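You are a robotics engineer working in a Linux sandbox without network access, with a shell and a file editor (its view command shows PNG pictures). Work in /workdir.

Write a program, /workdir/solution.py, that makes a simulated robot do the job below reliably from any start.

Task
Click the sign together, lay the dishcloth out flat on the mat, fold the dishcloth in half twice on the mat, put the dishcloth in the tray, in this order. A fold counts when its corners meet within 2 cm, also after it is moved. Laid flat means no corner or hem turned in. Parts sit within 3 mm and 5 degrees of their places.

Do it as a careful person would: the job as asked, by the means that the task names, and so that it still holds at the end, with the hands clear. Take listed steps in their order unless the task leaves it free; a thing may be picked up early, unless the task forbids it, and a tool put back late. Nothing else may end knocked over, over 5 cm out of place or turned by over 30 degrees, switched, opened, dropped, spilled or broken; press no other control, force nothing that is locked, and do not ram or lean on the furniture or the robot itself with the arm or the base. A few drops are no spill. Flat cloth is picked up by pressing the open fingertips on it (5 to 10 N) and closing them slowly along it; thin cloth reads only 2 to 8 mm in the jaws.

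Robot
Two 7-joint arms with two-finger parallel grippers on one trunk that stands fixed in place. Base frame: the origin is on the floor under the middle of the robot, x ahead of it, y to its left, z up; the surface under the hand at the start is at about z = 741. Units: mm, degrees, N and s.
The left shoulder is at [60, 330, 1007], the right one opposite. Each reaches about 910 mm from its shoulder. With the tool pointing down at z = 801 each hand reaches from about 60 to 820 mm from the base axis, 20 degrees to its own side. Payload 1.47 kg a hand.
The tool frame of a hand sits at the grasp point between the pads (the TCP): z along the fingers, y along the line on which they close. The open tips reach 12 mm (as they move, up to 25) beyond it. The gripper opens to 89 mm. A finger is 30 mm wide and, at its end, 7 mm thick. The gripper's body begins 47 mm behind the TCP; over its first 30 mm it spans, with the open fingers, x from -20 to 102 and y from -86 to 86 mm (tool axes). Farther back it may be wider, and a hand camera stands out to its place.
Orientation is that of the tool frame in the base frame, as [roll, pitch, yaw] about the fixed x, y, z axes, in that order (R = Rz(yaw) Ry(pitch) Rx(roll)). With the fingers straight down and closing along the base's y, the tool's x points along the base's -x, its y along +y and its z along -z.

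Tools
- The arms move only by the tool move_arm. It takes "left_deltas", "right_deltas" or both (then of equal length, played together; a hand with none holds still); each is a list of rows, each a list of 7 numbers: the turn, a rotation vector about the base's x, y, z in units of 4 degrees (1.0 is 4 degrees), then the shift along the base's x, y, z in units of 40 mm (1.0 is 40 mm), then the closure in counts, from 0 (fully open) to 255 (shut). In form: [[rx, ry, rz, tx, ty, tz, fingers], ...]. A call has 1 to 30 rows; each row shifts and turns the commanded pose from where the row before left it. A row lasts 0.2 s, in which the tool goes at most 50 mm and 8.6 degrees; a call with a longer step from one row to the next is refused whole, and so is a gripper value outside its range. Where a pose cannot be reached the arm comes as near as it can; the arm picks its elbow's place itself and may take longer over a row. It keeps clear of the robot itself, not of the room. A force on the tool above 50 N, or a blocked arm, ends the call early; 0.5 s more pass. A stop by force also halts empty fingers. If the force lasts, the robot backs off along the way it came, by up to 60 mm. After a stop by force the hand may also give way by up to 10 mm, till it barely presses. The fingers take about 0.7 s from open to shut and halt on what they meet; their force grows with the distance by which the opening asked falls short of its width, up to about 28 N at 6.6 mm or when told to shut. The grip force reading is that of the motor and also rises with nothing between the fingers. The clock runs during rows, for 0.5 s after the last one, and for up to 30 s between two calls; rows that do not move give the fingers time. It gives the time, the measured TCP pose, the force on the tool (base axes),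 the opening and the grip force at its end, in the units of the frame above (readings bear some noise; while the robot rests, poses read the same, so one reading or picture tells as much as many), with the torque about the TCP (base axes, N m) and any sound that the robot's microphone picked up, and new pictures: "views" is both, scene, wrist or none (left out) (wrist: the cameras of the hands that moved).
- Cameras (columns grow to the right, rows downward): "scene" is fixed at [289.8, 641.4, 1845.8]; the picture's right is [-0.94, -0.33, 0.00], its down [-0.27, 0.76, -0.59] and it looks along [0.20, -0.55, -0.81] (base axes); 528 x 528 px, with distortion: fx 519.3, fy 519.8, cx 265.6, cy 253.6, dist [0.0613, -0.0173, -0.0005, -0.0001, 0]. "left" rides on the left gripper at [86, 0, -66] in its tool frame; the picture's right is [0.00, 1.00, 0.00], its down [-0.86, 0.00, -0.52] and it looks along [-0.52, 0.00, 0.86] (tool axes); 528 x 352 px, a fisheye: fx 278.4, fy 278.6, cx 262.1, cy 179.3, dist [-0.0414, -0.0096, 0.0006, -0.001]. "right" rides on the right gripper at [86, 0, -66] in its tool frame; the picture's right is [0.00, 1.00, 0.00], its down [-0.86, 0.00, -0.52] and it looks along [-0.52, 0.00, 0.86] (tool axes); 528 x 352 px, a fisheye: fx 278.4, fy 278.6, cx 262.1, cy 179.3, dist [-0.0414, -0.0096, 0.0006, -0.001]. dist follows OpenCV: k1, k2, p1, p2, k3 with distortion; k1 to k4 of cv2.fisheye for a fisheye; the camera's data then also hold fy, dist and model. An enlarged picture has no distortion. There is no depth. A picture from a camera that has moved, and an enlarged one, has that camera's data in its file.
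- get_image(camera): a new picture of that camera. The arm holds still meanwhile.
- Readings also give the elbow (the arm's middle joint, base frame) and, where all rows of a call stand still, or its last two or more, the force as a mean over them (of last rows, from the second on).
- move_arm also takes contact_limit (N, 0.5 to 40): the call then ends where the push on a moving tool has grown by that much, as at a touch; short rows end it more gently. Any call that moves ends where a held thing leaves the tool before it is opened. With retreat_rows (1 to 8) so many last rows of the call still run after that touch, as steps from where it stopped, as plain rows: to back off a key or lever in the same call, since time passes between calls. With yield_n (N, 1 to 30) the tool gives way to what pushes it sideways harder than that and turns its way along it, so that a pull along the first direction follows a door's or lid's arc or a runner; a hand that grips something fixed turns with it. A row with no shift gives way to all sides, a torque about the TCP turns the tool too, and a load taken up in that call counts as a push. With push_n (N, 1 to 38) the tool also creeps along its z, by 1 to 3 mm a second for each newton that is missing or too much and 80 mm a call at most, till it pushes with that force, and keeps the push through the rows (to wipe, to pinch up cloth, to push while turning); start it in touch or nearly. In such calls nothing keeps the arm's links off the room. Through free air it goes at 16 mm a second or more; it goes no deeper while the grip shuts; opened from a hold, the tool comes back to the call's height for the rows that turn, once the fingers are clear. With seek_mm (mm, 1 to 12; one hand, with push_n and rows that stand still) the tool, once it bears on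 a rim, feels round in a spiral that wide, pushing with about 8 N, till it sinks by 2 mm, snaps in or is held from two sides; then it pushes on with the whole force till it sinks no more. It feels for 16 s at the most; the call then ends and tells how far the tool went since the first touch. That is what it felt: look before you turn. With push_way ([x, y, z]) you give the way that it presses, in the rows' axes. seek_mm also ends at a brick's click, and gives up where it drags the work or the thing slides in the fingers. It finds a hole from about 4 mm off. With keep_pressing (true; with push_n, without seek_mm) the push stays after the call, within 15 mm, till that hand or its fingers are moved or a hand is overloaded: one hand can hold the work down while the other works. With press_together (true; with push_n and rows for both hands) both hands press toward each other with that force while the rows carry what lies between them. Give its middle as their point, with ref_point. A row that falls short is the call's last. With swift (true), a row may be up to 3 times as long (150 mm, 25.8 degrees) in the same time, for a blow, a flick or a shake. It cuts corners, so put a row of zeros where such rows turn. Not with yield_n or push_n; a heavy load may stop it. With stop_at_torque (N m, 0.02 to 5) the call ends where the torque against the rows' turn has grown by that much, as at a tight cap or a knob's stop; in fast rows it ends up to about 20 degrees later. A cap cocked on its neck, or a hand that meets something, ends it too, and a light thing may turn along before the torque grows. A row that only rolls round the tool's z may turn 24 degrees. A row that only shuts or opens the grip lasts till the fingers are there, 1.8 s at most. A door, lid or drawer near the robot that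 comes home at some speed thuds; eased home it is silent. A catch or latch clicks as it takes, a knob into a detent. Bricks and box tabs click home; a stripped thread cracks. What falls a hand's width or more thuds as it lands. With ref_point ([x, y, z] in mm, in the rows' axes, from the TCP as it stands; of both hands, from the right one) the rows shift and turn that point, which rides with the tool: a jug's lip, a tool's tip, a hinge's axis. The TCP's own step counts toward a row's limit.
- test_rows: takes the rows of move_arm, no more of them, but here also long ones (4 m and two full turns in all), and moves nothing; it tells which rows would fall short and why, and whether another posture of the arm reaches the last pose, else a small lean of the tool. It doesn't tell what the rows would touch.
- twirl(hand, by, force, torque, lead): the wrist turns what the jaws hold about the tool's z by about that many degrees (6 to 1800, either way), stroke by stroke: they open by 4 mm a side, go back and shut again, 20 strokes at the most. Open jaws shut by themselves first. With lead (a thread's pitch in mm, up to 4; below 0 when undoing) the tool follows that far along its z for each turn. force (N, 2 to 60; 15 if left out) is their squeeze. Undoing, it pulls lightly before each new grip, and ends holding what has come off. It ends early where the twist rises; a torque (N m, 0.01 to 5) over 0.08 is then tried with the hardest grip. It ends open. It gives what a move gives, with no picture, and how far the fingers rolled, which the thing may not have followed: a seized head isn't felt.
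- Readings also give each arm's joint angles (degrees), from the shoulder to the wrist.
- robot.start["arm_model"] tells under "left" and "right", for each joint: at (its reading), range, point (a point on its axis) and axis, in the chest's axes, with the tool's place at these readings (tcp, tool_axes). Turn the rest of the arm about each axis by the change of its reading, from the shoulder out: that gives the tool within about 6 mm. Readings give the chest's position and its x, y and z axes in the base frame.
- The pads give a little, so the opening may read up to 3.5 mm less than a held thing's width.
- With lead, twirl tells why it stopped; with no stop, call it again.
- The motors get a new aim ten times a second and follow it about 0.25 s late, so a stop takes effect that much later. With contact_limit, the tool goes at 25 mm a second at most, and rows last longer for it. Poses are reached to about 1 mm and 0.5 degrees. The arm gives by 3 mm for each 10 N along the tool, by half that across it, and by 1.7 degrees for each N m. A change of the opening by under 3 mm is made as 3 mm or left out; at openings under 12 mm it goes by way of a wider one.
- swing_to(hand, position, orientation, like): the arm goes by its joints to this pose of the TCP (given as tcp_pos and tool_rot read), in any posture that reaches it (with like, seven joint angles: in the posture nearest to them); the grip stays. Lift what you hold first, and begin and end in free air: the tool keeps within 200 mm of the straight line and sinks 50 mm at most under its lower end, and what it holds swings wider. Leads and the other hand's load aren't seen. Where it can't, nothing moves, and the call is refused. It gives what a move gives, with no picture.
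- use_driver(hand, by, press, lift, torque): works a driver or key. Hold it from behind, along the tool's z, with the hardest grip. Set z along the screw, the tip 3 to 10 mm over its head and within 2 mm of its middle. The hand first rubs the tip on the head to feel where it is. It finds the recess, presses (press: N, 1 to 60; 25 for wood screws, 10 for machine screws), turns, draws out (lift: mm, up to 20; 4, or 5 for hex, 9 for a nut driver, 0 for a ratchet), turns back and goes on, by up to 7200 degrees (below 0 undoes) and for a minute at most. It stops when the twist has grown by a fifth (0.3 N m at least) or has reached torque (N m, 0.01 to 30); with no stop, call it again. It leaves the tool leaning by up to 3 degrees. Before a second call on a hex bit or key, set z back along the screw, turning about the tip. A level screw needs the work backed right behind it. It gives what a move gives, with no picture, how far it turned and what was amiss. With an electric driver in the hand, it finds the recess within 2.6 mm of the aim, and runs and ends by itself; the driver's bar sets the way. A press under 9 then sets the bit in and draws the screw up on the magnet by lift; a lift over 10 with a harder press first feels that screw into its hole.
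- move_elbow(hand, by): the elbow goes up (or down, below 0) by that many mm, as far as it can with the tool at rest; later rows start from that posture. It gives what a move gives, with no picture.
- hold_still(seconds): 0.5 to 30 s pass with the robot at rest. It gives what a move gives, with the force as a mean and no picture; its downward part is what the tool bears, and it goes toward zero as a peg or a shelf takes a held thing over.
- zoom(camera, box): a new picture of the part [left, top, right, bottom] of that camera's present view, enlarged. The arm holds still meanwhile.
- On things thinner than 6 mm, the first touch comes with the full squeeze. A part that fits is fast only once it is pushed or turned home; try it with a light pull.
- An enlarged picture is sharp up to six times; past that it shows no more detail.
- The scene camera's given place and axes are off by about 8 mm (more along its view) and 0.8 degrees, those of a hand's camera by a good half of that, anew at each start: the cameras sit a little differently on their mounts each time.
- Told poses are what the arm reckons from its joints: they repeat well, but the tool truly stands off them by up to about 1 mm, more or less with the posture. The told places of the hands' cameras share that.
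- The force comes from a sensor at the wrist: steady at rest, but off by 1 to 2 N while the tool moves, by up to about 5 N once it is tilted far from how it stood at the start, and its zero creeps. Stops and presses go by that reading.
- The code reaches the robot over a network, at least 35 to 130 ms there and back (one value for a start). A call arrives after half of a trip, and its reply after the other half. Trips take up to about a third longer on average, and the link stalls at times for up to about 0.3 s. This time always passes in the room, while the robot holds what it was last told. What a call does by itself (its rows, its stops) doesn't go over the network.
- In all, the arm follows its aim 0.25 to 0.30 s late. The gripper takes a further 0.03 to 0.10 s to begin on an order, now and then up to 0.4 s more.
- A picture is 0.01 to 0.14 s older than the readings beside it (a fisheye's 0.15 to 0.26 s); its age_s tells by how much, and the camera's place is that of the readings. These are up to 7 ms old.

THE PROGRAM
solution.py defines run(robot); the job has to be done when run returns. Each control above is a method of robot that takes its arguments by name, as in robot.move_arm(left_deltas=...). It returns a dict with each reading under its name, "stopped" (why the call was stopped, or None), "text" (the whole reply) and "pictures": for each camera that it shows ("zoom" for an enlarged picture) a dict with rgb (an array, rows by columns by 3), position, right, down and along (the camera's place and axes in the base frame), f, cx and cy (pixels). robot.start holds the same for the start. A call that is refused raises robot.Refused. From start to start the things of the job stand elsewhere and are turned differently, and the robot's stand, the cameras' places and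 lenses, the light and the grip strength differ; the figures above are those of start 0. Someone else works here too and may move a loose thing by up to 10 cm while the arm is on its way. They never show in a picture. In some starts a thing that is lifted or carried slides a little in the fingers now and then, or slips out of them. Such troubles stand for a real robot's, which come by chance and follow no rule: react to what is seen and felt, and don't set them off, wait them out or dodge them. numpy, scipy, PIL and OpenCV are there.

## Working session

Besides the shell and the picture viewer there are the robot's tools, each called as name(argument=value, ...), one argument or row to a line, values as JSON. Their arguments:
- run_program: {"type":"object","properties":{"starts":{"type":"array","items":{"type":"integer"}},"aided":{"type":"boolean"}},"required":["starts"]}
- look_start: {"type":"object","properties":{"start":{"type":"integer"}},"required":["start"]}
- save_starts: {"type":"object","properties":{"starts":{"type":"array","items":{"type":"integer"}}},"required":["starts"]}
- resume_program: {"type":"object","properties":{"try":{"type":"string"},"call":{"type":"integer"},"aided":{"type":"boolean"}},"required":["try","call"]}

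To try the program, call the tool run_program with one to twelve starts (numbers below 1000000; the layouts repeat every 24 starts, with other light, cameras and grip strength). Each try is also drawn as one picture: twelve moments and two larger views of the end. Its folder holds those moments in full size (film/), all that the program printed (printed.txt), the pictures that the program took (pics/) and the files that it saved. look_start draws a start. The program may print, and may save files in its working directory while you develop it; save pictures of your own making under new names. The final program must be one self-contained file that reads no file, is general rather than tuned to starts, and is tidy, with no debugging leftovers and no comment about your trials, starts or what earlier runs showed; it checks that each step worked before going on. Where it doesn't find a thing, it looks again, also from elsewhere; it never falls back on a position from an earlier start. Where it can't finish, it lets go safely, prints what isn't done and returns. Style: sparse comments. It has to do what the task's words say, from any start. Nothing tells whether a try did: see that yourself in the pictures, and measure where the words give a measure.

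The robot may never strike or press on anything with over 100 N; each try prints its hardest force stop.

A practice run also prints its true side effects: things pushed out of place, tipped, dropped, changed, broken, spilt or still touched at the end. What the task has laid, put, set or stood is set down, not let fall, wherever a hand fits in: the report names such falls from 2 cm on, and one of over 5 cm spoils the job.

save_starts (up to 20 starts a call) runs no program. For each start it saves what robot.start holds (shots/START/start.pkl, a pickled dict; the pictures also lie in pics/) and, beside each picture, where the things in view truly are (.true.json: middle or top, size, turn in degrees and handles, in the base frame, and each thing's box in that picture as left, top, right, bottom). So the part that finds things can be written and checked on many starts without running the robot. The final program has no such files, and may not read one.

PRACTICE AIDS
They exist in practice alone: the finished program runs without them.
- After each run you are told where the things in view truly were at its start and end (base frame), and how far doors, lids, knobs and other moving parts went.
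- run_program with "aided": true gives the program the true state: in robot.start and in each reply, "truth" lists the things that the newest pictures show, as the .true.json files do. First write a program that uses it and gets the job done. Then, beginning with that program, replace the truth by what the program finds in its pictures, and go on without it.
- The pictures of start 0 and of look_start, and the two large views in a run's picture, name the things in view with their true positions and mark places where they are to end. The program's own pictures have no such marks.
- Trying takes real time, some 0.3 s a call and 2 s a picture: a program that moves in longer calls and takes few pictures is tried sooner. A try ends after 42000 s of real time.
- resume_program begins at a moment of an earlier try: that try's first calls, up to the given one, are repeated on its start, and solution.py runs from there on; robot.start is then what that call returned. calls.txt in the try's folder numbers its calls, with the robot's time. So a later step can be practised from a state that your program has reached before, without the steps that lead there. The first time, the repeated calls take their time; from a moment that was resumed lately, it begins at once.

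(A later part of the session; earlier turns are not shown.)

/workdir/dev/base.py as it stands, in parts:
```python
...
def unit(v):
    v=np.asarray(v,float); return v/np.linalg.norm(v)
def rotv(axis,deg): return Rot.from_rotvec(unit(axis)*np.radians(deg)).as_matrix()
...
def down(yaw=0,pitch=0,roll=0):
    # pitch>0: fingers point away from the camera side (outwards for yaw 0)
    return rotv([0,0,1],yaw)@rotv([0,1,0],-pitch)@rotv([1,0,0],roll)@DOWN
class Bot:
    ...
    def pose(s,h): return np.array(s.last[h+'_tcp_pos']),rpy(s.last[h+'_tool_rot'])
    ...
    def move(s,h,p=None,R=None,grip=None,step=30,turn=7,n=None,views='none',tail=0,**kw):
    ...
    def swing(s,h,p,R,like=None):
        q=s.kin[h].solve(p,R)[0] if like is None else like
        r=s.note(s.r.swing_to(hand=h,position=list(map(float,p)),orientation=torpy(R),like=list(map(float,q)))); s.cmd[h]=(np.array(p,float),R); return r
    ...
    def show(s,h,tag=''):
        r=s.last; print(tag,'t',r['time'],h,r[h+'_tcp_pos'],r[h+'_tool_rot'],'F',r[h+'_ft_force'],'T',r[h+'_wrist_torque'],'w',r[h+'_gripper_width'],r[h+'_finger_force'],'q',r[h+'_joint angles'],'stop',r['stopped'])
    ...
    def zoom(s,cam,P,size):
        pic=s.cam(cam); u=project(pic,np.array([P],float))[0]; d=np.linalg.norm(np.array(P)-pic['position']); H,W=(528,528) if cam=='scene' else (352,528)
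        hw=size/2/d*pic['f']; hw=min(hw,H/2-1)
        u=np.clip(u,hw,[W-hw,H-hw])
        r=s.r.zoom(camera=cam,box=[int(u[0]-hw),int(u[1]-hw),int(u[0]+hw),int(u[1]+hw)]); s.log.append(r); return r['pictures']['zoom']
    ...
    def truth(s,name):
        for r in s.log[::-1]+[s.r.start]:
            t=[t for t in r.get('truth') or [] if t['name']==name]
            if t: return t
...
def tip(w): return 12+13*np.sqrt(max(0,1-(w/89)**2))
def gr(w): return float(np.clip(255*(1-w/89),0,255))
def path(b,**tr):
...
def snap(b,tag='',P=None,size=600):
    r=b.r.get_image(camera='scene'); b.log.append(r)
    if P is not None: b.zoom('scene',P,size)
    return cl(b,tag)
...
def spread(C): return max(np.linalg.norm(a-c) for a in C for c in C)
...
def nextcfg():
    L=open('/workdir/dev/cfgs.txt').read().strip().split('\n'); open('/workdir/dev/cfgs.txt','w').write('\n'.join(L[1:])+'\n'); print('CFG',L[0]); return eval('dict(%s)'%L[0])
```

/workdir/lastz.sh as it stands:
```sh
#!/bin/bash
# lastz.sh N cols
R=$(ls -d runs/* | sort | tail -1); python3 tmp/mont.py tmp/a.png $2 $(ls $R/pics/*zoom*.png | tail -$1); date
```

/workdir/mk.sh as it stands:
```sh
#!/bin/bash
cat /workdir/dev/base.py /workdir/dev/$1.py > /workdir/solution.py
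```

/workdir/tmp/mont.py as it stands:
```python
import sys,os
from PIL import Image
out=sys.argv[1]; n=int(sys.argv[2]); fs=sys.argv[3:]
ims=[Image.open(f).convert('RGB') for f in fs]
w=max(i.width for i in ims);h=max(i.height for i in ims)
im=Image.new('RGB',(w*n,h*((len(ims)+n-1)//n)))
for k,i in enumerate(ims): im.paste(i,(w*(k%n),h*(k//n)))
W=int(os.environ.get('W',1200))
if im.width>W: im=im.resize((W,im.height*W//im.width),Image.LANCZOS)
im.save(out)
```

View /workdir/tmp/a.png

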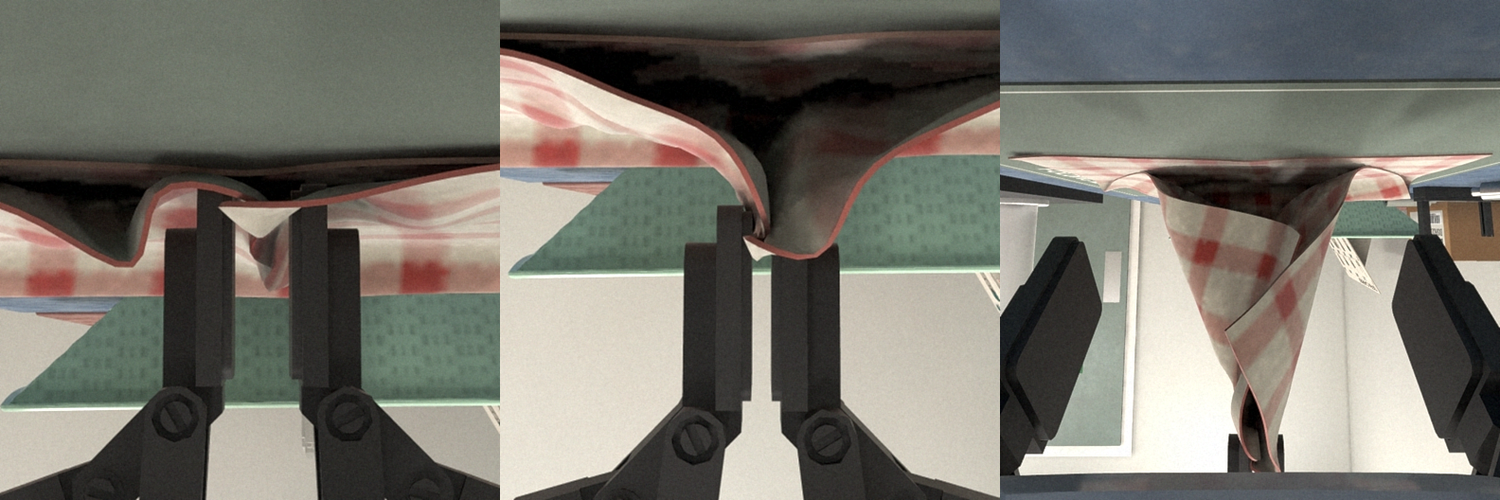

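```bash
cd /workdir && cat > dev/e16.py <<'EOF'
def run(robot):
    b=Bot(robot); c=nextcfg()
    C=snap(b,'start')
    N=(C[0]+C[3])[:2]/2; F=(C[1]+C[2])[:2]/2; ex=unit(F-N); ey=np.array([-ex[1],ex[0]])
    h='right'; P=(N+F)/2-ey*c.get('a',178); R=down(90); T=np.r_[(N+F)/2-ey*40,770]
    b.swing('left',[T[0],T[1]+170,810],down(-90,50)); b.swing(h,[*P,850],R)
    w,Fn,n=c['p']; g=gr(w)
    path(b,**{h:[(np.r_[P,743+tip(w)+k],R,g) for k in (50,30,15,6)]})
    path(b,**{h:[(None,None,g)]*5+[(None,None,g+(255-g)*(i+1)/n) for i in range(n)]+[(None,None,255)]*2},push_n=Fn)
    b.show(h); b.zoom('left',T,250); b.zoom('right',np.r_[P,750],120); S=b.cmd[h][0]
    for dy,dz in c['lift']:
        b.move(h,S+np.r_[-ey*dy,dz],step=10); b.show(h); b.zoom('left',T+[0,0,dz/2],250); snap(b,'up',T,450)
EOF
./mk.sh e16; cat > dev/cfgs.txt <<'EOF'
p=(50,7,8),lift=[(0,40),(20,80),(40,120)]
EOF
```

```text
(no output)
```

resume_program(
  try="018_start12",
  call=30,
  aided=true,
)

```text
start 12: the program ran to its end; ended at 99 s after 22 calls; force stops 0; side effects: show towel is still touched; picture: runs/023_start12/film.png
truly, at the start (base frame, mm): card frame middle [670.0, -179.0, 768.0], turned 164.0 degrees; offer card middle [667.0, 197.0, 778.0], turned -78.0 degrees; header clip middle [578.0, 326.0, 755.0], turned 92.0 degrees; sign post middle [657.0, -271.0, 749.0], turned -3.0 degrees; sign post middle [686.0, -101.0, 749.0], turned -130.0 degrees; dishcloth middle [389.0, 295.0, 738.0], its own corners [[229.0, 465.0, 707.0], [228.0, 188.0, 672.0], [565.0, 133.0, 742.0], [595.0, 389.0, 745.0]], 91% lying open; mat top [440.0, -50.0, 741.0], turned -90.0 degrees; show tray top [509.0, -455.0, 744.0], turned -94.0 degrees; card block middle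 [665.0, 196.0, 750.0], turned -78.0 degrees; sign foot middle [665.0, 50.0, 752.0], turned -90.0 degrees; tray middle [509.0, -455.0, 771.0], turned -94.0 degrees
truly, at the end (base frame, mm): card frame middle [670.0, -179.0, 768.0], turned 164.0 degrees; offer card middle [667.0, 197.0, 778.0], turned -78.0 degrees; header clip middle [578.0, 326.0, 755.0], turned 92.0 degrees; sign post middle [657.0, -271.0, 749.0], turned -3.0 degrees; sign post middle [686.0, -101.0, 749.0], turned -130.0 degrees; dishcloth middle [429.0, -115.0, 793.0], its own corners [[315.0, -70.0, 743.0], [497.0, -50.0, 742.0], [497.0, -50.0, 744.0], [324.0, -71.0, 744.0]], 20% lying open; mat top [440.0, -50.0, 741.0], turned -90.0 degrees; show tray top [509.0, -455.0, 744.0], turned -94.0 degrees; card block middle [665.0, 196.0, 750.0], turned -78.0 degrees; sign foot middle [665.0, 50.0, 752.0], turned -90.0 degrees; tray middle [509.0, -455.0, 771.0], turned -94.0 degrees; leaflet middle [857.0, 59.0, 873.0], turned -91.0 degrees
CFG p=(50,7,8),lift=[(0,40),(20,80),(40,120)]
start t 73.8 cloth [[297, 62, 743], [578, 53, 742], [581, 55, 744], [300, 59, 745]] 0.53 759.0 w 88.4 88.7 {}
 t 93.0 right [436.5, -120.0, 769.5] [-179.7, 0.2, -90.1] F [-0.5, -0.1, 6.9] T [0.13, -0.01, 0.01] w 5.1 3.6 q [25.5, 13.9, 3.5, 137.5, -1.7, 28.3, 120.4] stop None
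 t 95.2 right [434.7, -120.3, 805.3] [179.9, -0.1, -90.0] F [0.0, 0.0, 0.1] T [0.0, 0.0, 0.01] w 3.7 27.5 q [25.4, 8.4, 3.8, 136.9, -1.0, 34.9, 120.0] stop None
up t 95.2 cloth [[294, 27, 743], [572, 25, 742], [573, 25, 744], [301, 21, 744]] 0.45 800.0 w 88.4 3.7 {}
 t 97.1 right [434.0, -140.9, 845.8] [179.9, -0.1, -90.1] F [-0.1, 0.1, -0.2] T [-0.01, 0.0, 0.01] w 3.7 28.1 q [24.0, 1.3, 2.9, 137.4, -0.1, 41.4, 117.0] stop None
up t 97.1 cloth [[301, -17, 743], [537, 6, 742], [537, 6, 744], [309, -21, 744]] 0.34 840.0 w 88.4 3.7 {}
 t 99.0 right [433.7, -161.2, 886.1] [180.0, -0.1, -90.0] F [0.2, 0.0, -0.4] T [-0.01, 0.03, 0.0] w 3.7 27.9 q [22.6, -4.9, 1.7, 136.7, 0.1, 48.3, 114.3] stop None
up t 99.0 cloth [[315, -70, 743], [497, -50, 742], [497, -50, 744], [324, -71, 744]] 0.2 879.0 w 88.4 3.7 {}
```

```bash
cd /workdir && W=1600 ./lastz.sh 8 4
```

```text
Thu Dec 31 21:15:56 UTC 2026
```

View /workdir/tmp/a.png

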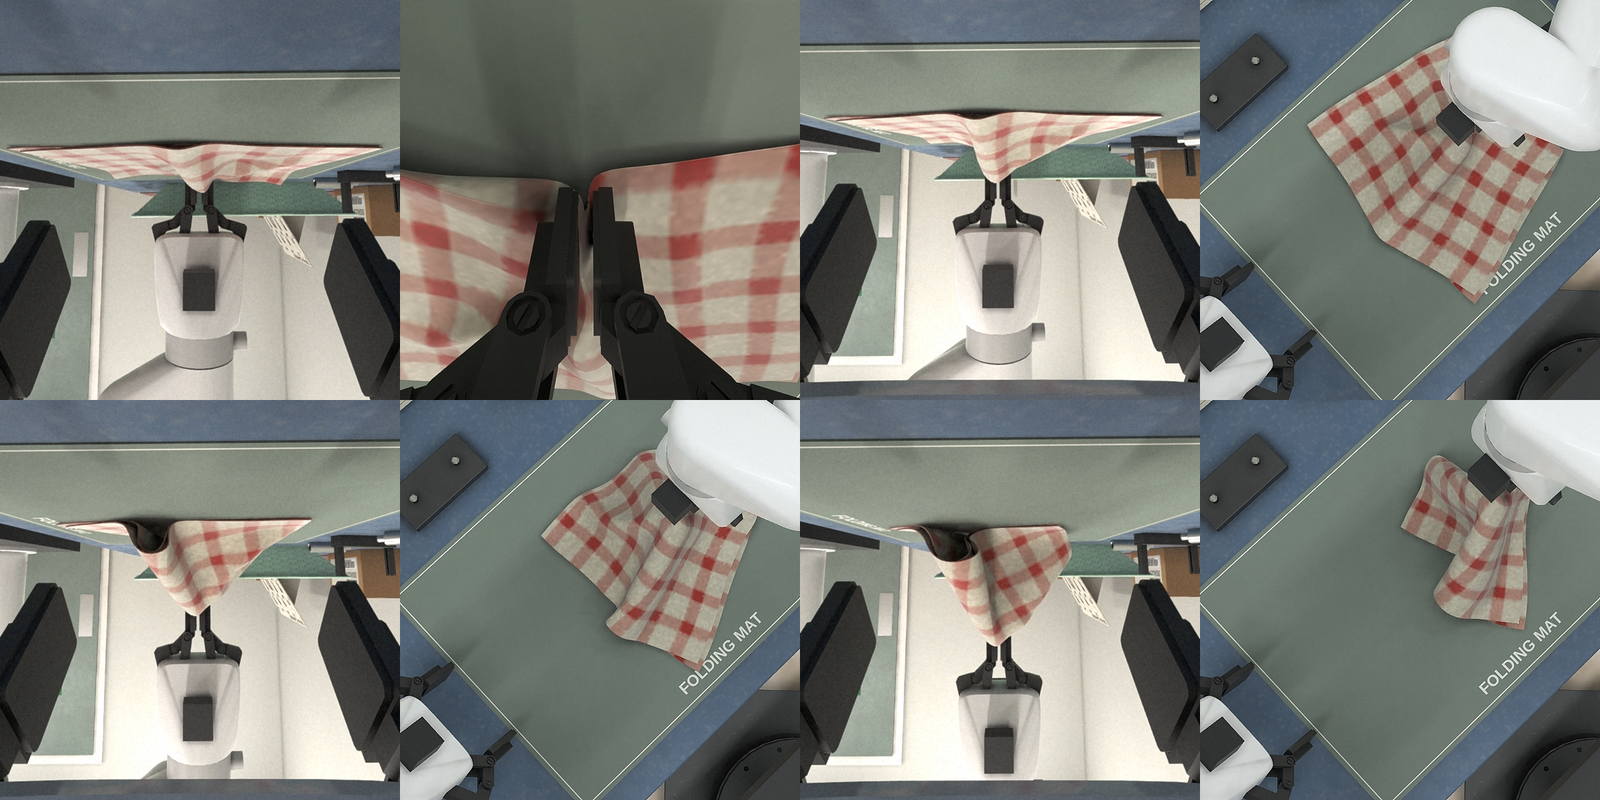

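```bash
cd /workdir && cat > dev/e17.py <<'EOF'
def run(robot):
    b=Bot(robot); c=nextcfg()
    C=snap(b,'start'); M=np.array(b.truth('mat')[0]['top'])
    h='right'; w=c['w']
    b.swing(h,[400,-50,850],down(0))
    b.swing('left',[400,330,900],down(-90,50))
    A=(C[0]+C[1])[:2]/2; B=(C[2]+C[3])[:2]/2; ey=unit(B-A); ex=np.array([ey[1],-ey[0]])
    P=(A+B)/2+ex*c['a']; R=down(np.degrees(np.arctan2(ex[1],ex[0]))); g=gr(w); n=c.get('n',8)
    path(b,**{h:[(np.r_[P,743+tip(w)+k],R,g) for k in (50,30,15,6)]})
    path(b,**{h:[(None,None,g)]*5+[(None,None,g+(255-g)*(i+1)/n) for i in range(n)]+[(None,None,255)]*5},push_n=c['F']); b.show(h)
    b.zoom(h,b.pose(h)[0]-[0,0,20],200)
    S=np.r_[P,b.cmd[h][0][2]]; u=-ey; half=200; end=100; rel=7
    def go(pts,**kw): path(b,**{h:[(S+np.r_[u*x,z],None,255) for x,z in pts]},**kw)
    H=half+15; H1=half; H2=half-40; run=H2*0.9; lead=40*3.5; x0=end-w/2-run-lead-20
    go([(0,8*t) for t in (1,2,3)]+[(0,24+(H-24)*t) for t in np.arange(1,13)/12]+[(0,H)]*3); b.show(h)
    snap(b,'hang'); b.zoom('left',b.pose(h)[0]-[0,0,120],300); b.zoom(h,b.pose(h)[0]-[0,0,110],250)
    go([(x0*(1-np.cos(np.pi*t))/2,H) for t in np.arange(1,16)/15]+[(x0,H)]*4)
    K=np.array([(x0,H),(x0+20,H1),(x0+20+lead,H2),(x0+20+lead+run,rel)]); s=np.r_[0,np.cumsum(np.linalg.norm(np.diff(K,axis=0),axis=1))]
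    ss=np.linspace(0,s[-1],min(30,int(s[-1]/16))+1)[1:]
    go(list(zip(np.interp(ss,s,K[:,0]),np.interp(ss,s,K[:,1]))))
    snap(b,'end')
    path(b,**{h:[(b.cmd[h][0]+np.r_[u*x/2,0],None,gr(x)) for x in (10,20,30,40,50,50)]+[(b.cmd[h][0]+np.r_[u*25,z],None,None) for z in (10,25,50,80,110)]})
    C=snap(b,'done',M,400); print(C-C.mean(0),spread(C))
    b.move(h,[C[0,0]+20,C[0,1]-60,800],down(0,20),grip=0); b.zoom(h,C.mean(0)+[30,-30,0],200)
EOF
./mk.sh e17; cat > dev/cfgs.txt <<'EOF'
w=55,F=7,a=62
EOF
```

```text
(no output)
```

resume_program(
  try="013_start12",
  call=39,
  aided=true,
)

```text
start 12: the program ran to its end; ended at 97 s after 21 calls; force stops 0; side effects: none; picture: runs/024_start12/film.png
truly, at the start (base frame, mm): card frame middle [670.0, -179.0, 768.0], turned 164.0 degrees; offer card middle [667.0, 197.0, 778.0], turned -78.0 degrees; header clip middle [578.0, 326.0, 755.0], turned 92.0 degrees; sign post middle [657.0, -271.0, 749.0], turned -3.0 degrees; sign post middle [686.0, -101.0, 749.0], turned -130.0 degrees; dishcloth middle [389.0, 295.0, 738.0], its own corners [[229.0, 465.0, 707.0], [228.0, 188.0, 672.0], [565.0, 133.0, 742.0], [595.0, 389.0, 745.0]], 91% lying open; mat top [440.0, -50.0, 741.0], turned -90.0 degrees; show tray top [509.0, -455.0, 744.0], turned -94.0 degrees; card block middle [665.0, 196.0, 750.0], turned -78.0 degrees; sign foot middle [665.0, 50.0, 752.0], turned -90.0 degrees; tray middle [509.0, -455.0, 771.0], turned -94.0 degrees
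truly, at the end (base frame, mm): card frame middle [670.0, -179.0, 768.0], turned 164.0 degrees; offer card middle [667.0, 197.0, 778.0], turned -78.0 degrees; header clip middle [578.0, 326.0, 755.0], turned 92.0 degrees; sign post middle [657.0, -271.0, 749.0], turned -3.0 degrees; sign post middle [686.0, -101.0, 749.0], turned -130.0 degrees; dishcloth middle [417.0, -55.0, 747.0], its own corners [[335.0, 14.0, 743.0], [392.0, 39.0, 742.0], [359.0, 62.0, 742.0], [359.0, 59.0, 744.0]], 29% lying open; mat top [440.0, -50.0, 741.0], turned -90.0 degrees; show tray top [509.0, -455.0, 744.0], turned -94.0 degrees; sign foot middle [665.0, 50.0, 752.0], turned -90.0 degrees; card block middle [665.0, 196.0, 750.0], turned -78.0 degrees; tray middle [509.0, -455.0, 771.0], turned -94.0 degrees
CFG w=55,F=7,a=62
start t 64.4 cloth [[341, -250, 743], [343, -243, 742], [355, 155, 742], [350, 151, 743]] 0.53 755.0 w 88.7 88.7 {}
 t 77.4 right [410.6, -47.5, 767.9] [179.9, 0.3, 178.5] F [-0.3, 0.2, 7.5] T [-0.02, 0.07, -0.03] w 3.1 27.9 q [34.5, 16.8, 4.2, 133.3, -2.7, 29.6, -137.6] stop None
 t 81.8 right [407.3, -48.8, 978.6] [-179.8, 0.1, 178.5] F [0.3, 0.0, -0.6] T [0.01, 0.04, -0.01] w 3.1 28.3 q [32.8, -4.6, 6.1, 120.1, 0.3, 64.6, -139.7] stop None
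hang t 81.8 cloth [[338, -40, 789], [388, -61, 773], [364, -39, 768], [366, -39, 775]] 0.07 977.0 w 88.7 3.1 {}
end t 91.7 cloth [[335, 15, 744], [392, 41, 742], [359, 64, 742], [359, 60, 744]] 0.28 772.0 w 88.7 3.1 {}
done t 94.6 cloth [[335, 14, 743], [392, 39, 742], [359, 62, 742], [359, 59, 744]] 0.29 776.0 w 88.7 49.6 {}
[[-26.25 -29.5    0.25]
 [ 30.75  -4.5   -0.75]
 [ -2.25  18.5   -0.75]
 [ -2.25  15.5    1.25]] 62.24949798994366
```

```bash
cd /workdir && W=1900 ./lastz.sh 5 5
```

```text
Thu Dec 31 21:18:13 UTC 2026
```

View /workdir/tmp/a.png

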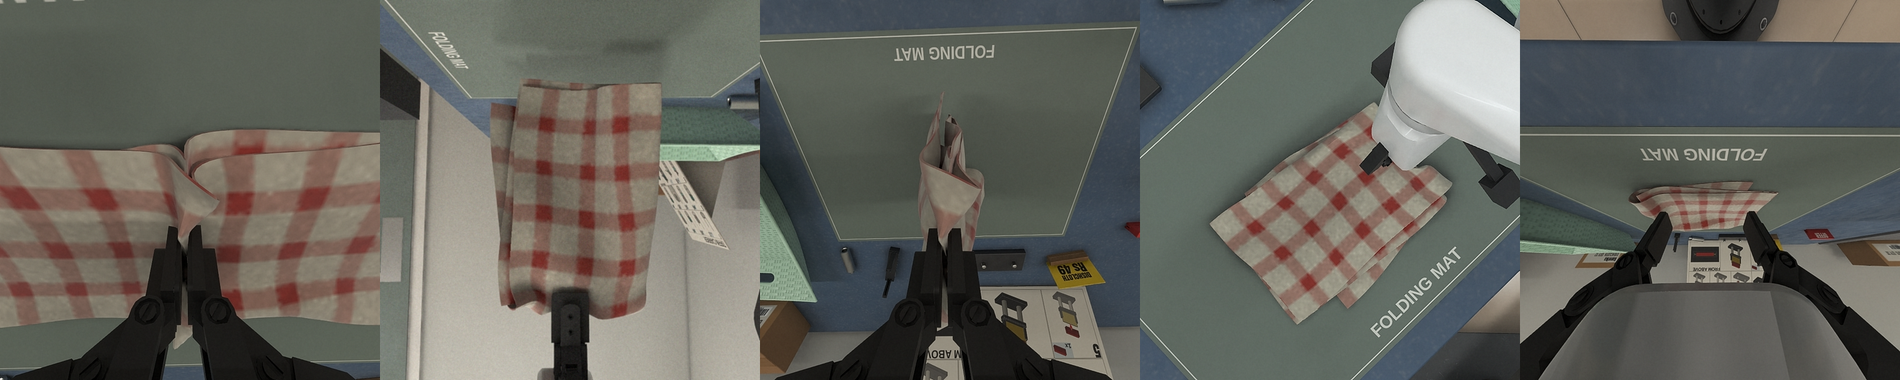

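```bash
cd /workdir && cat > dev/e18.py <<'EOF'
def run(robot):
    b=Bot(robot); c=nextcfg()
    C=snap(b,'start'); M=np.array(b.truth('mat')[0]['top'])
    h='right'; d=c['d']; w=d+10
    A=(C[0]+C[1])[:2]/2; B=(C[2]+C[3])[:2]/2; ey=unit(B-A); ex=np.array([ey[1],-ey[0]]); L=np.linalg.norm(B-A)
    yaw=np.degrees(np.arctan2(ex[1],ex[0])); U=np.r_[ey,0]; Z=np.array([0,0,1.])
    E=np.r_[A+ex*c['a'],742]
    def RR(t): return rotv(np.r_[ex,0],t)@down(yaw)   # t>0: fingers point along +ey
    b.swing(h,E+[0,0,110],RR(0))
    b.swing('left',[400,400,900],down(-90,50))
    R=RR(c['t0']); g=gr(w); n=c.get('n',8); P=E+U*(d-w/2)
    path(b,**{h:[(P-R[:,2]*(tip(w)+k),R,g) for k in (50,30,15,6)]})
    path(b,**{h:[(None,None,g)]*5},push_n=c['F']); b.show(h); b.zoom(h,P,110)
    S=b.cmd[h][0]
    path(b,**{h:[(S+U*w/2*t*c.get('k',1),None,gr(w*(1-t))) for t in np.arange(1,n+1)/n]+[(None,None,255)]*5},push_n=c['F']); b.show(h)
    b.zoom(h,P+U*20,110)
    T0=E+U*d; D=L-2*d
    tr=[]
    for t in np.arange(1,29)/28:
        a=np.pi*t; R=RR(c['t0']*(1-t)+c['t1']*t); p=T0+U*D*(1-np.cos(a))/2+Z*(c['H']*np.sin(a)+c['rel']*t); tr.append((p-R[:,2]*25,R,255))
    path(b,**{h:tr[:14]}); b.show(h); snap(b,'mid',M,500); b.zoom(h,b.pose(h)[0]-[0,0,40],200)
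    path(b,**{h:tr[14:]}); b.show(h); snap(b,'end'); b.zoom(h,b.pose(h)[0],160)
    path(b,**{h:[(b.cmd[h][0]+R[:,1]*np.sign(R[2,1])*x/2,None,gr(x)) for x in (10,20,30,30)]}); b.zoom(h,b.pose(h)[0],160)
    path(b,**{h:[(b.cmd[h][0]-R[:,2]*z,None,None) for z in (8,16,30,50,80,110)]})
    b.move(h,[C[2,0]+0,C[2,1]-60,830],down(0,0),grip=0); b.zoom(h,C[2]+[50,-70,0],260)
    C=snap(b,'done',M,400); print(C-C.mean(0),spread(C))
EOF
./mk.sh e18; cat > dev/cfgs.txt <<'EOF'
d=36,F=8,a=65,t0=4,t1=-45,H=130,rel=10
EOF
```

```text
(no output)
```

resume_program(
  try="013_start12",
  call=39,
  aided=true,
)

```text
start 12: the program ran to its end; ended at 91 s after 24 calls; force stops 0; side effects: none; picture: runs/025_start12/film.png
truly, at the start (base frame, mm): card frame middle [670.0, -179.0, 768.0], turned 164.0 degrees; offer card middle [667.0, 197.0, 778.0], turned -78.0 degrees; header clip middle [578.0, 326.0, 755.0], turned 92.0 degrees; sign post middle [657.0, -271.0, 749.0], turned -3.0 degrees; sign post middle [686.0, -101.0, 749.0], turned -130.0 degrees; dishcloth middle [389.0, 295.0, 738.0], its own corners [[229.0, 465.0, 707.0], [228.0, 188.0, 672.0], [565.0, 133.0, 742.0], [595.0, 389.0, 745.0]], 91% lying open; mat top [440.0, -50.0, 741.0], turned -90.0 degrees; show tray top [509.0, -455.0, 744.0], turned -94.0 degrees; card block middle [665.0, 196.0, 750.0], turned -78.0 degrees; sign foot middle [665.0, 50.0, 752.0], turned -90.0 degrees; tray middle [509.0, -455.0, 771.0], turned -94.0 degrees
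truly, at the end (base frame, mm): card frame middle [670.0, -179.0, 768.0], turned 164.0 degrees; offer card middle [667.0, 197.0, 778.0], turned -78.0 degrees; header clip middle [578.0, 326.0, 755.0], turned 92.0 degrees; sign post middle [657.0, -271.0, 749.0], turned -3.0 degrees; sign post middle [686.0, -101.0, 749.0], turned -130.0 degrees; dishcloth middle [408.0, 30.0, 747.0], its own corners [[381.0, 150.0, 748.0], [326.0, -33.0, 742.0], [355.0, 155.0, 742.0], [350.0, 151.0, 743.0]], 32% lying open; mat top [440.0, -50.0, 741.0], turned -90.0 degrees; show tray top [509.0, -455.0, 744.0], turned -94.0 degrees; sign foot middle [665.0, 50.0, 752.0], turned -90.0 degrees; card block middle [665.0, 196.0, 750.0], turned -78.0 degrees
CFG d=36,F=8,a=65,t0=4,t1=-45,H=130,rel=10
start t 64.4 cloth [[341, -250, 743], [343, -243, 742], [355, 155, 742], [350, 151, 743]] 0.53 755.0 w 88.7 88.7 {}
 t 74.8 right [406.8, -237.2, 765.8] [176.4, 0.0, 178.5] F [-3.2, -1.5, 7.5] T [-0.16, 0.15, -0.05] w 46.9 1.4 q [18.1, 4.1, -3.7, 152.7, 9.9, 22.5, -173.1] stop None
 t 78.2 right [409.8, -213.3, 768.5] [176.1, 0.3, 178.4] F [0.2, -1.6, 8.3] T [0.06, 0.0, 0.0] w 7.1 8.9 q [19.9, 4.7, -2.1, 151.3, 9.8, 22.7, -169.5] stop None
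 t 81.7 right [410.3, -40.3, 897.1] [-159.5, 0.2, 178.5] F [-0.1, 0.3, -0.3] T [0.01, -0.04, 0.0] w 2.0 28.4 q [35.0, 13.2, 12.1, 111.6, -17.1, 72.0, -123.6] stop None
mid t 81.7 cloth [[346, -49, 880], [328, -97, 742], [355, 155, 742], [350, 151, 743]] 0.4 880.0 w 88.7 2.0 {}
 t 85.1 right [413.9, 122.5, 802.1] [-139.3, 0.1, 178.4] F [-0.2, 0.6, -1.2] T [-0.1, -0.05, 0.0] w 2.0 27.2 q [59.4, 78.3, 6.4, 21.7, -25.4, 116.4, -119.4] stop None
end t 85.1 cloth [[382, 139, 767], [326, -33, 742], [355, 155, 742], [350, 151, 743]] 0.32 787.0 w 88.7 2.0 {}
done t 90.3 cloth [[381, 150, 748], [326, -33, 742], [355, 155, 742], [350, 151, 743]] 0.32 771.0 w 88.7 88.7 {}
[[  28.     44.25    4.25]
 [ -27.   -138.75   -1.75]
 [   2.     49.25   -1.75]
 [  -3.     45.25   -0.75]] 191.18054294305162
```

```bash
cd /workdir && W=1600 ./lastz.sh 8 4
```

```text
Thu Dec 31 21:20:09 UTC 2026
```

View /workdir/tmp/a.png

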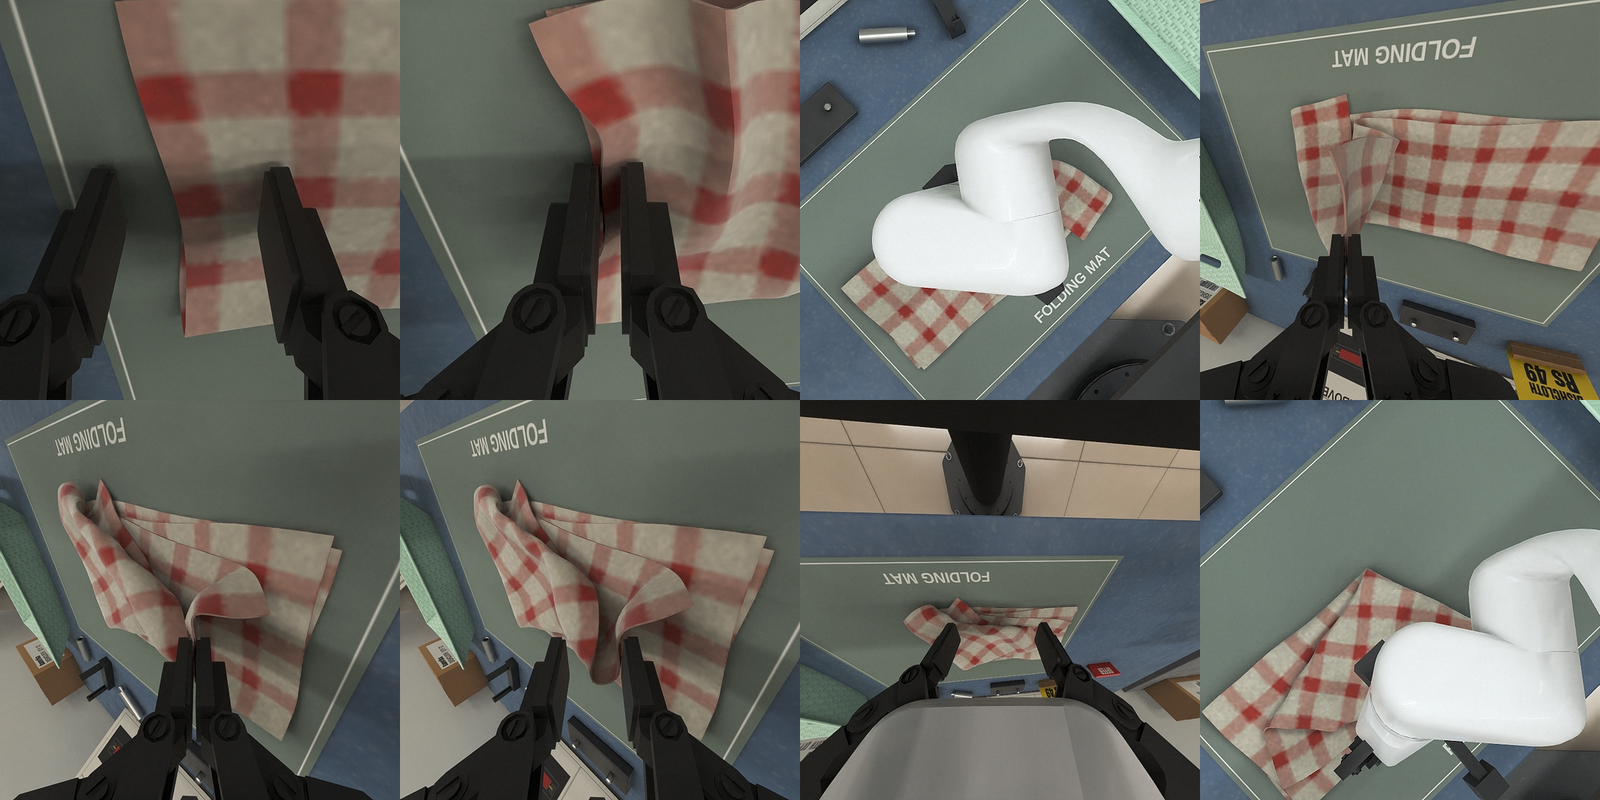

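```bash
cd /workdir && sed -i "s/h='right'; d=c\['d'\]/h='left'; d=c['d']/; s/b.swing('left',\[400,400,900\],down(-90,50))/b.swing('right',[400,-420,820],down(90,45))/" dev/e18.py && python3 - <<'EOF'
s=open('dev/e18.py').read()
s=s.replace("""    b.swing(h,E+[0,0,110],RR(0))
    b.swing('right',[400,-420,820],down(90,45))""","""    b.swing('right',[400,-520,950],down(90,35))
    b.swing(h,E+[0,0,110],RR(0))""")
open('dev/e18.py','w').write(s)
EOF
./mk.sh e18; cat > dev/cfgs.txt <<'EOF'
d=42,F=9,a=55,t0=1,t1=-45,H=130,rel=10
EOF
```

```text
(no output)
```

resume_program(
  try="013_start12",
  call=39,
  aided=true,
)

```text
start 12: the program ran to its end; ended at 92 s after 24 calls; force stops 0; side effects: none; picture: runs/026_start12/film.png
truly, at the start (base frame, mm): card frame middle [670.0, -179.0, 768.0], turned 164.0 degrees; offer card middle [667.0, 197.0, 778.0], turned -78.0 degrees; header clip middle [578.0, 326.0, 755.0], turned 92.0 degrees; sign post middle [657.0, -271.0, 749.0], turned -3.0 degrees; sign post middle [686.0, -101.0, 749.0], turned -130.0 degrees; dishcloth middle [389.0, 295.0, 738.0], its own corners [[229.0, 465.0, 707.0], [228.0, 188.0, 672.0], [565.0, 133.0, 742.0], [595.0, 389.0, 745.0]], 91% lying open; mat top [440.0, -50.0, 741.0], turned -90.0 degrees; show tray top [509.0, -455.0, 744.0], turned -94.0 degrees; card block middle [665.0, 196.0, 750.0], turned -78.0 degrees; sign foot middle [665.0, 50.0, 752.0], turned -90.0 degrees; tray middle [509.0, -455.0, 771.0], turned -94.0 degrees
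truly, at the end (base frame, mm): card frame middle [670.0, -179.0, 768.0], turned 164.0 degrees; offer card middle [667.0, 197.0, 778.0], turned -78.0 degrees; header clip middle [578.0, 326.0, 755.0], turned 92.0 degrees; sign post middle [657.0, -271.0, 749.0], turned -3.0 degrees; sign post middle [686.0, -101.0, 749.0], turned -130.0 degrees; dishcloth middle [408.0, 35.0, 749.0], its own corners [[360.0, 131.0, 756.0], [336.0, -10.0, 747.0], [354.0, 147.0, 742.0], [349.0, 143.0, 743.0]], 29% lying open; mat top [440.0, -50.0, 741.0], turned -90.0 degrees; show tray top [509.0, -455.0, 744.0], turned -94.0 degrees; tray middle [509.0, -455.0, 771.0], turned -94.0 degrees; sign foot middle [665.0, 50.0, 752.0], turned -90.0 degrees; card block middle [665.0, 196.0, 750.0], turned -78.0 degrees
CFG d=42,F=9,a=55,t0=1,t1=-45,H=130,rel=10
start t 64.4 cloth [[341, -250, 743], [343, -243, 742], [355, 155, 742], [350, 151, 743]] 0.53 755.0 w 88.7 88.7 {}
 t 73.7 left [398.2, -233.4, 764.8] [179.0, 0.1, 178.6] F [-1.2, 2.2, 9.0] T [0.31, 0.07, 0.04] w 52.7 2.7 q [58.5, 51.3, 1.0, 74.4, -1.7, 55.1, -121.3] stop None
 t 77.0 left [399.4, -210.9, 767.6] [179.7, 0.2, 178.6] F [0.3, -2.7, 8.6] T [0.05, 0.0, 0.01] w 2.4 27.5 q [56.9, 46.5, 1.4, 82.6, -1.7, 51.0, -122.4] stop None
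 t 80.5 left [401.0, -34.7, 892.3] [-158.2, 0.2, 178.6] F [0.0, -0.3, 0.2] T [0.09, 0.01, 0.01] w 2.4 28.3 q [32.1, 3.3, 10.6, 131.2, 28.6, 34.0, -161.1] stop None
mid t 80.5 cloth [[344, -44, 875], [336, -70, 752], [354, 147, 742], [349, 143, 743]] 0.37 885.0 w 2.4 88.7 {}
 t 86.2 left [405.6, 130.1, 765.6] [-134.7, 0.4, 178.3] F [0.2, -1.3, 9.1] T [-0.1, 0.05, 0.04] w 2.4 27.5 q [-74.5, 70.0, 66.0, 147.3, -57.9, 22.0, -144.2] stop None
end t 86.2 cloth [[354, 129, 745], [336, -10, 748], [355, 146, 742], [349, 142, 743]] 0.29 780.0 w 2.4 88.7 {}
done t 91.8 cloth [[360, 131, 756], [336, -10, 747], [354, 147, 742], [349, 143, 743]] 0.29 779.0 w 88.4 88.7 {}
[[  10.25   28.25    9.  ]
 [ -13.75 -112.75    0.  ]
 [   4.25   44.25   -5.  ]
 [  -0.75   40.25   -4.  ]] 158.10755832660246
```

```bash
cd /workdir && W=1600 ./lastz.sh 8 4
```

```text
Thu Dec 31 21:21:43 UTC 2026
```

View /workdir/tmp/a.png

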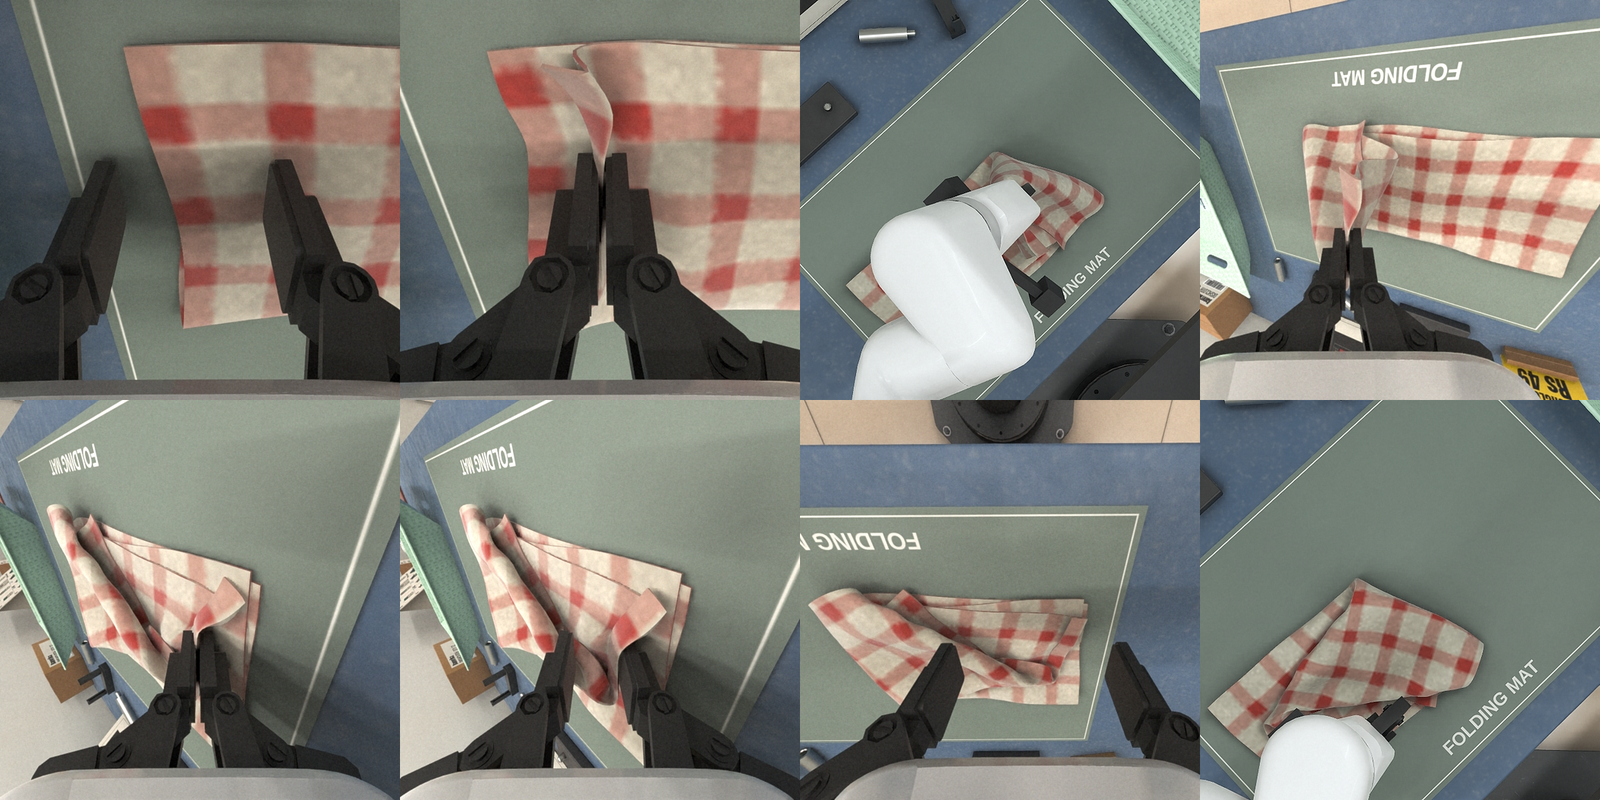

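```bash
cd /workdir && cat > dev/e19.py <<'EOF'
def run(robot):
    b=Bot(robot); c=nextcfg()
    C=snap(b,'start'); M=np.array(b.truth('mat')[0]['top'])
    A=(C[0]+C[1])[:2]/2; B=(C[2]+C[3])[:2]/2; ey=unit(B-A); ex=np.array([ey[1],-ey[0]]); L=np.linalg.norm(B-A)
    yaw=np.degrees(np.arctan2(ex[1],ex[0])); U=np.r_[ey,0]; X=np.r_[ex,0]; Z=np.array([0,0,1.]); B=np.r_[B,742]
    h='right'; w=50; g=gr(w); R=down(yaw+90); P=B+X*(136+10-w/2)-U*c['e']; n=8
    b.swing('left',B+X*70+U*150+Z*70,down(-90,45)); b.swing(h,P+Z*110,R)
    b.zoom('left',B+X*70+Z*20,200)
    path(b,**{h:[(P-R[:,2]*(tip(w)+k),R,g) for k in (50,30,15,6)]})
    path(b,**{h:[(None,None,g)]*5},push_n=7); b.show(h); b.zoom(h,P,110); S=b.cmd[h][0]
    path(b,**{h:[(S-X*w/2*t*c.get('k',1),None,gr(w*(1-t))) for t in np.arange(1,n+1)/n]+[(None,None,255)]*5},push_n=7); b.show(h)
    b.zoom('left',B+X*70+Z*20,200); S=b.cmd[h][0]
    for dx,dz in c['lift']:
        b.move(h,S+X*dx+Z*dz,step=10); b.show(h); b.zoom('left',B+X*70+Z*30,200); snap(b,'up',B,400)
EOF
./mk.sh e19; cat > dev/cfgs.txt <<'EOF'
e=55,lift=[(10,40),(10,75)]
EOF
```

```text
(no output)
```

resume_program(
  try="013_start12",
  call=39,
  aided=true,
)

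```text
start 12: the program ran to its end; ended at 81 s after 20 calls; force stops 0; side effects: show towel is still touched; picture: runs/027_start12/film.png
truly, at the start (base frame, mm): card frame middle [670.0, -179.0, 768.0], turned 164.0 degrees; offer card middle [667.0, 197.0, 778.0], turned -78.0 degrees; header clip middle [578.0, 326.0, 755.0], turned 92.0 degrees; sign post middle [657.0, -271.0, 749.0], turned -3.0 degrees; sign post middle [686.0, -101.0, 749.0], turned -130.0 degrees; dishcloth middle [389.0, 295.0, 738.0], its own corners [[229.0, 465.0, 707.0], [228.0, 188.0, 672.0], [565.0, 133.0, 742.0], [595.0, 389.0, 745.0]], 91% lying open; mat top [440.0, -50.0, 741.0], turned -90.0 degrees; show tray top [509.0, -455.0, 744.0], turned -94.0 degrees; card block middle [665.0, 196.0, 750.0], turned -78.0 degrees; sign foot middle [665.0, 50.0, 752.0], turned -90.0 degrees; tray middle [509.0, -455.0, 771.0], turned -94.0 degrees
truly, at the end (base frame, mm): card frame middle [670.0, -179.0, 768.0], turned 164.0 degrees; offer card middle [667.0, 197.0, 778.0], turned -78.0 degrees; header clip middle [578.0, 326.0, 755.0], turned 92.0 degrees; sign post middle [657.0, -271.0, 749.0], turned -3.0 degrees; sign post middle [686.0, -101.0, 749.0], turned -130.0 degrees; dishcloth middle [420.0, -30.0, 757.0], its own corners [[347.0, -230.0, 743.0], [349.0, -225.0, 742.0], [378.0, 172.0, 742.0], [400.0, 167.0, 744.0]], 46% lying open; mat top [440.0, -50.0, 741.0], turned -90.0 degrees; show tray top [509.0, -455.0, 744.0], turned -94.0 degrees; sign foot middle [665.0, 50.0, 752.0], turned -90.0 degrees; card block middle [665.0, 196.0, 750.0], turned -78.0 degrees; leaflet middle [857.0, 59.0, 873.0], turned -91.0 degrees
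CFG e=55,lift=[(10,40),(10,75)]
start t 64.4 cloth [[341, -250, 743], [343, -243, 742], [355, 155, 742], [350, 151, 743]] 0.53 755.0 w 88.7 88.7 {}
 t 73.8 right [473.3, 95.6, 765.3] [179.9, 0.2, -91.5] F [-1.2, -1.7, 8.0] T [0.0, 0.26, 0.05] w 50.3 1.8 q [46.8, 38.4, -1.2, 97.5, 1.4, 44.1, 136.3] stop None
 t 77.1 right [450.2, 96.8, 767.2] [-179.8, 0.3, -91.6] F [1.6, -0.3, 8.0] T [-0.02, 0.02, 0.0] w 2.4 28.3 q [48.7, 35.5, -1.3, 102.2, 1.1, 41.9, 138.4] stop None
 t 78.8 right [457.6, 94.8, 801.9] [179.9, -0.2, -91.6] F [-0.1, 0.1, -0.1] T [-0.03, -0.02, -0.01] w 2.0 28.0 q [48.3, 32.8, -1.6, 100.0, 1.2, 47.5, 137.8] stop None
up t 78.8 cloth [[346, -243, 743], [347, -236, 742], [353, 159, 742], [367, 159, 744]] 0.5 798.0 w 88.7 2.0 {}
 t 80.5 right [456.7, 95.2, 837.1] [179.9, -0.2, -91.6] F [0.3, -0.3, -0.3] T [0.04, 0.06, 0.0] w 2.0 27.9 q [48.5, 29.5, -1.8, 98.9, 1.1, 51.8, 137.9] stop None
up t 80.5 cloth [[347, -230, 743], [349, -225, 742], [378, 172, 742], [400, 167, 744]] 0.46 832.0 w 88.7 2.0 {}
```

```bash
cd /workdir && W=1600 ./lastz.sh 7 4
```

```text
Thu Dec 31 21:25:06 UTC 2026
```

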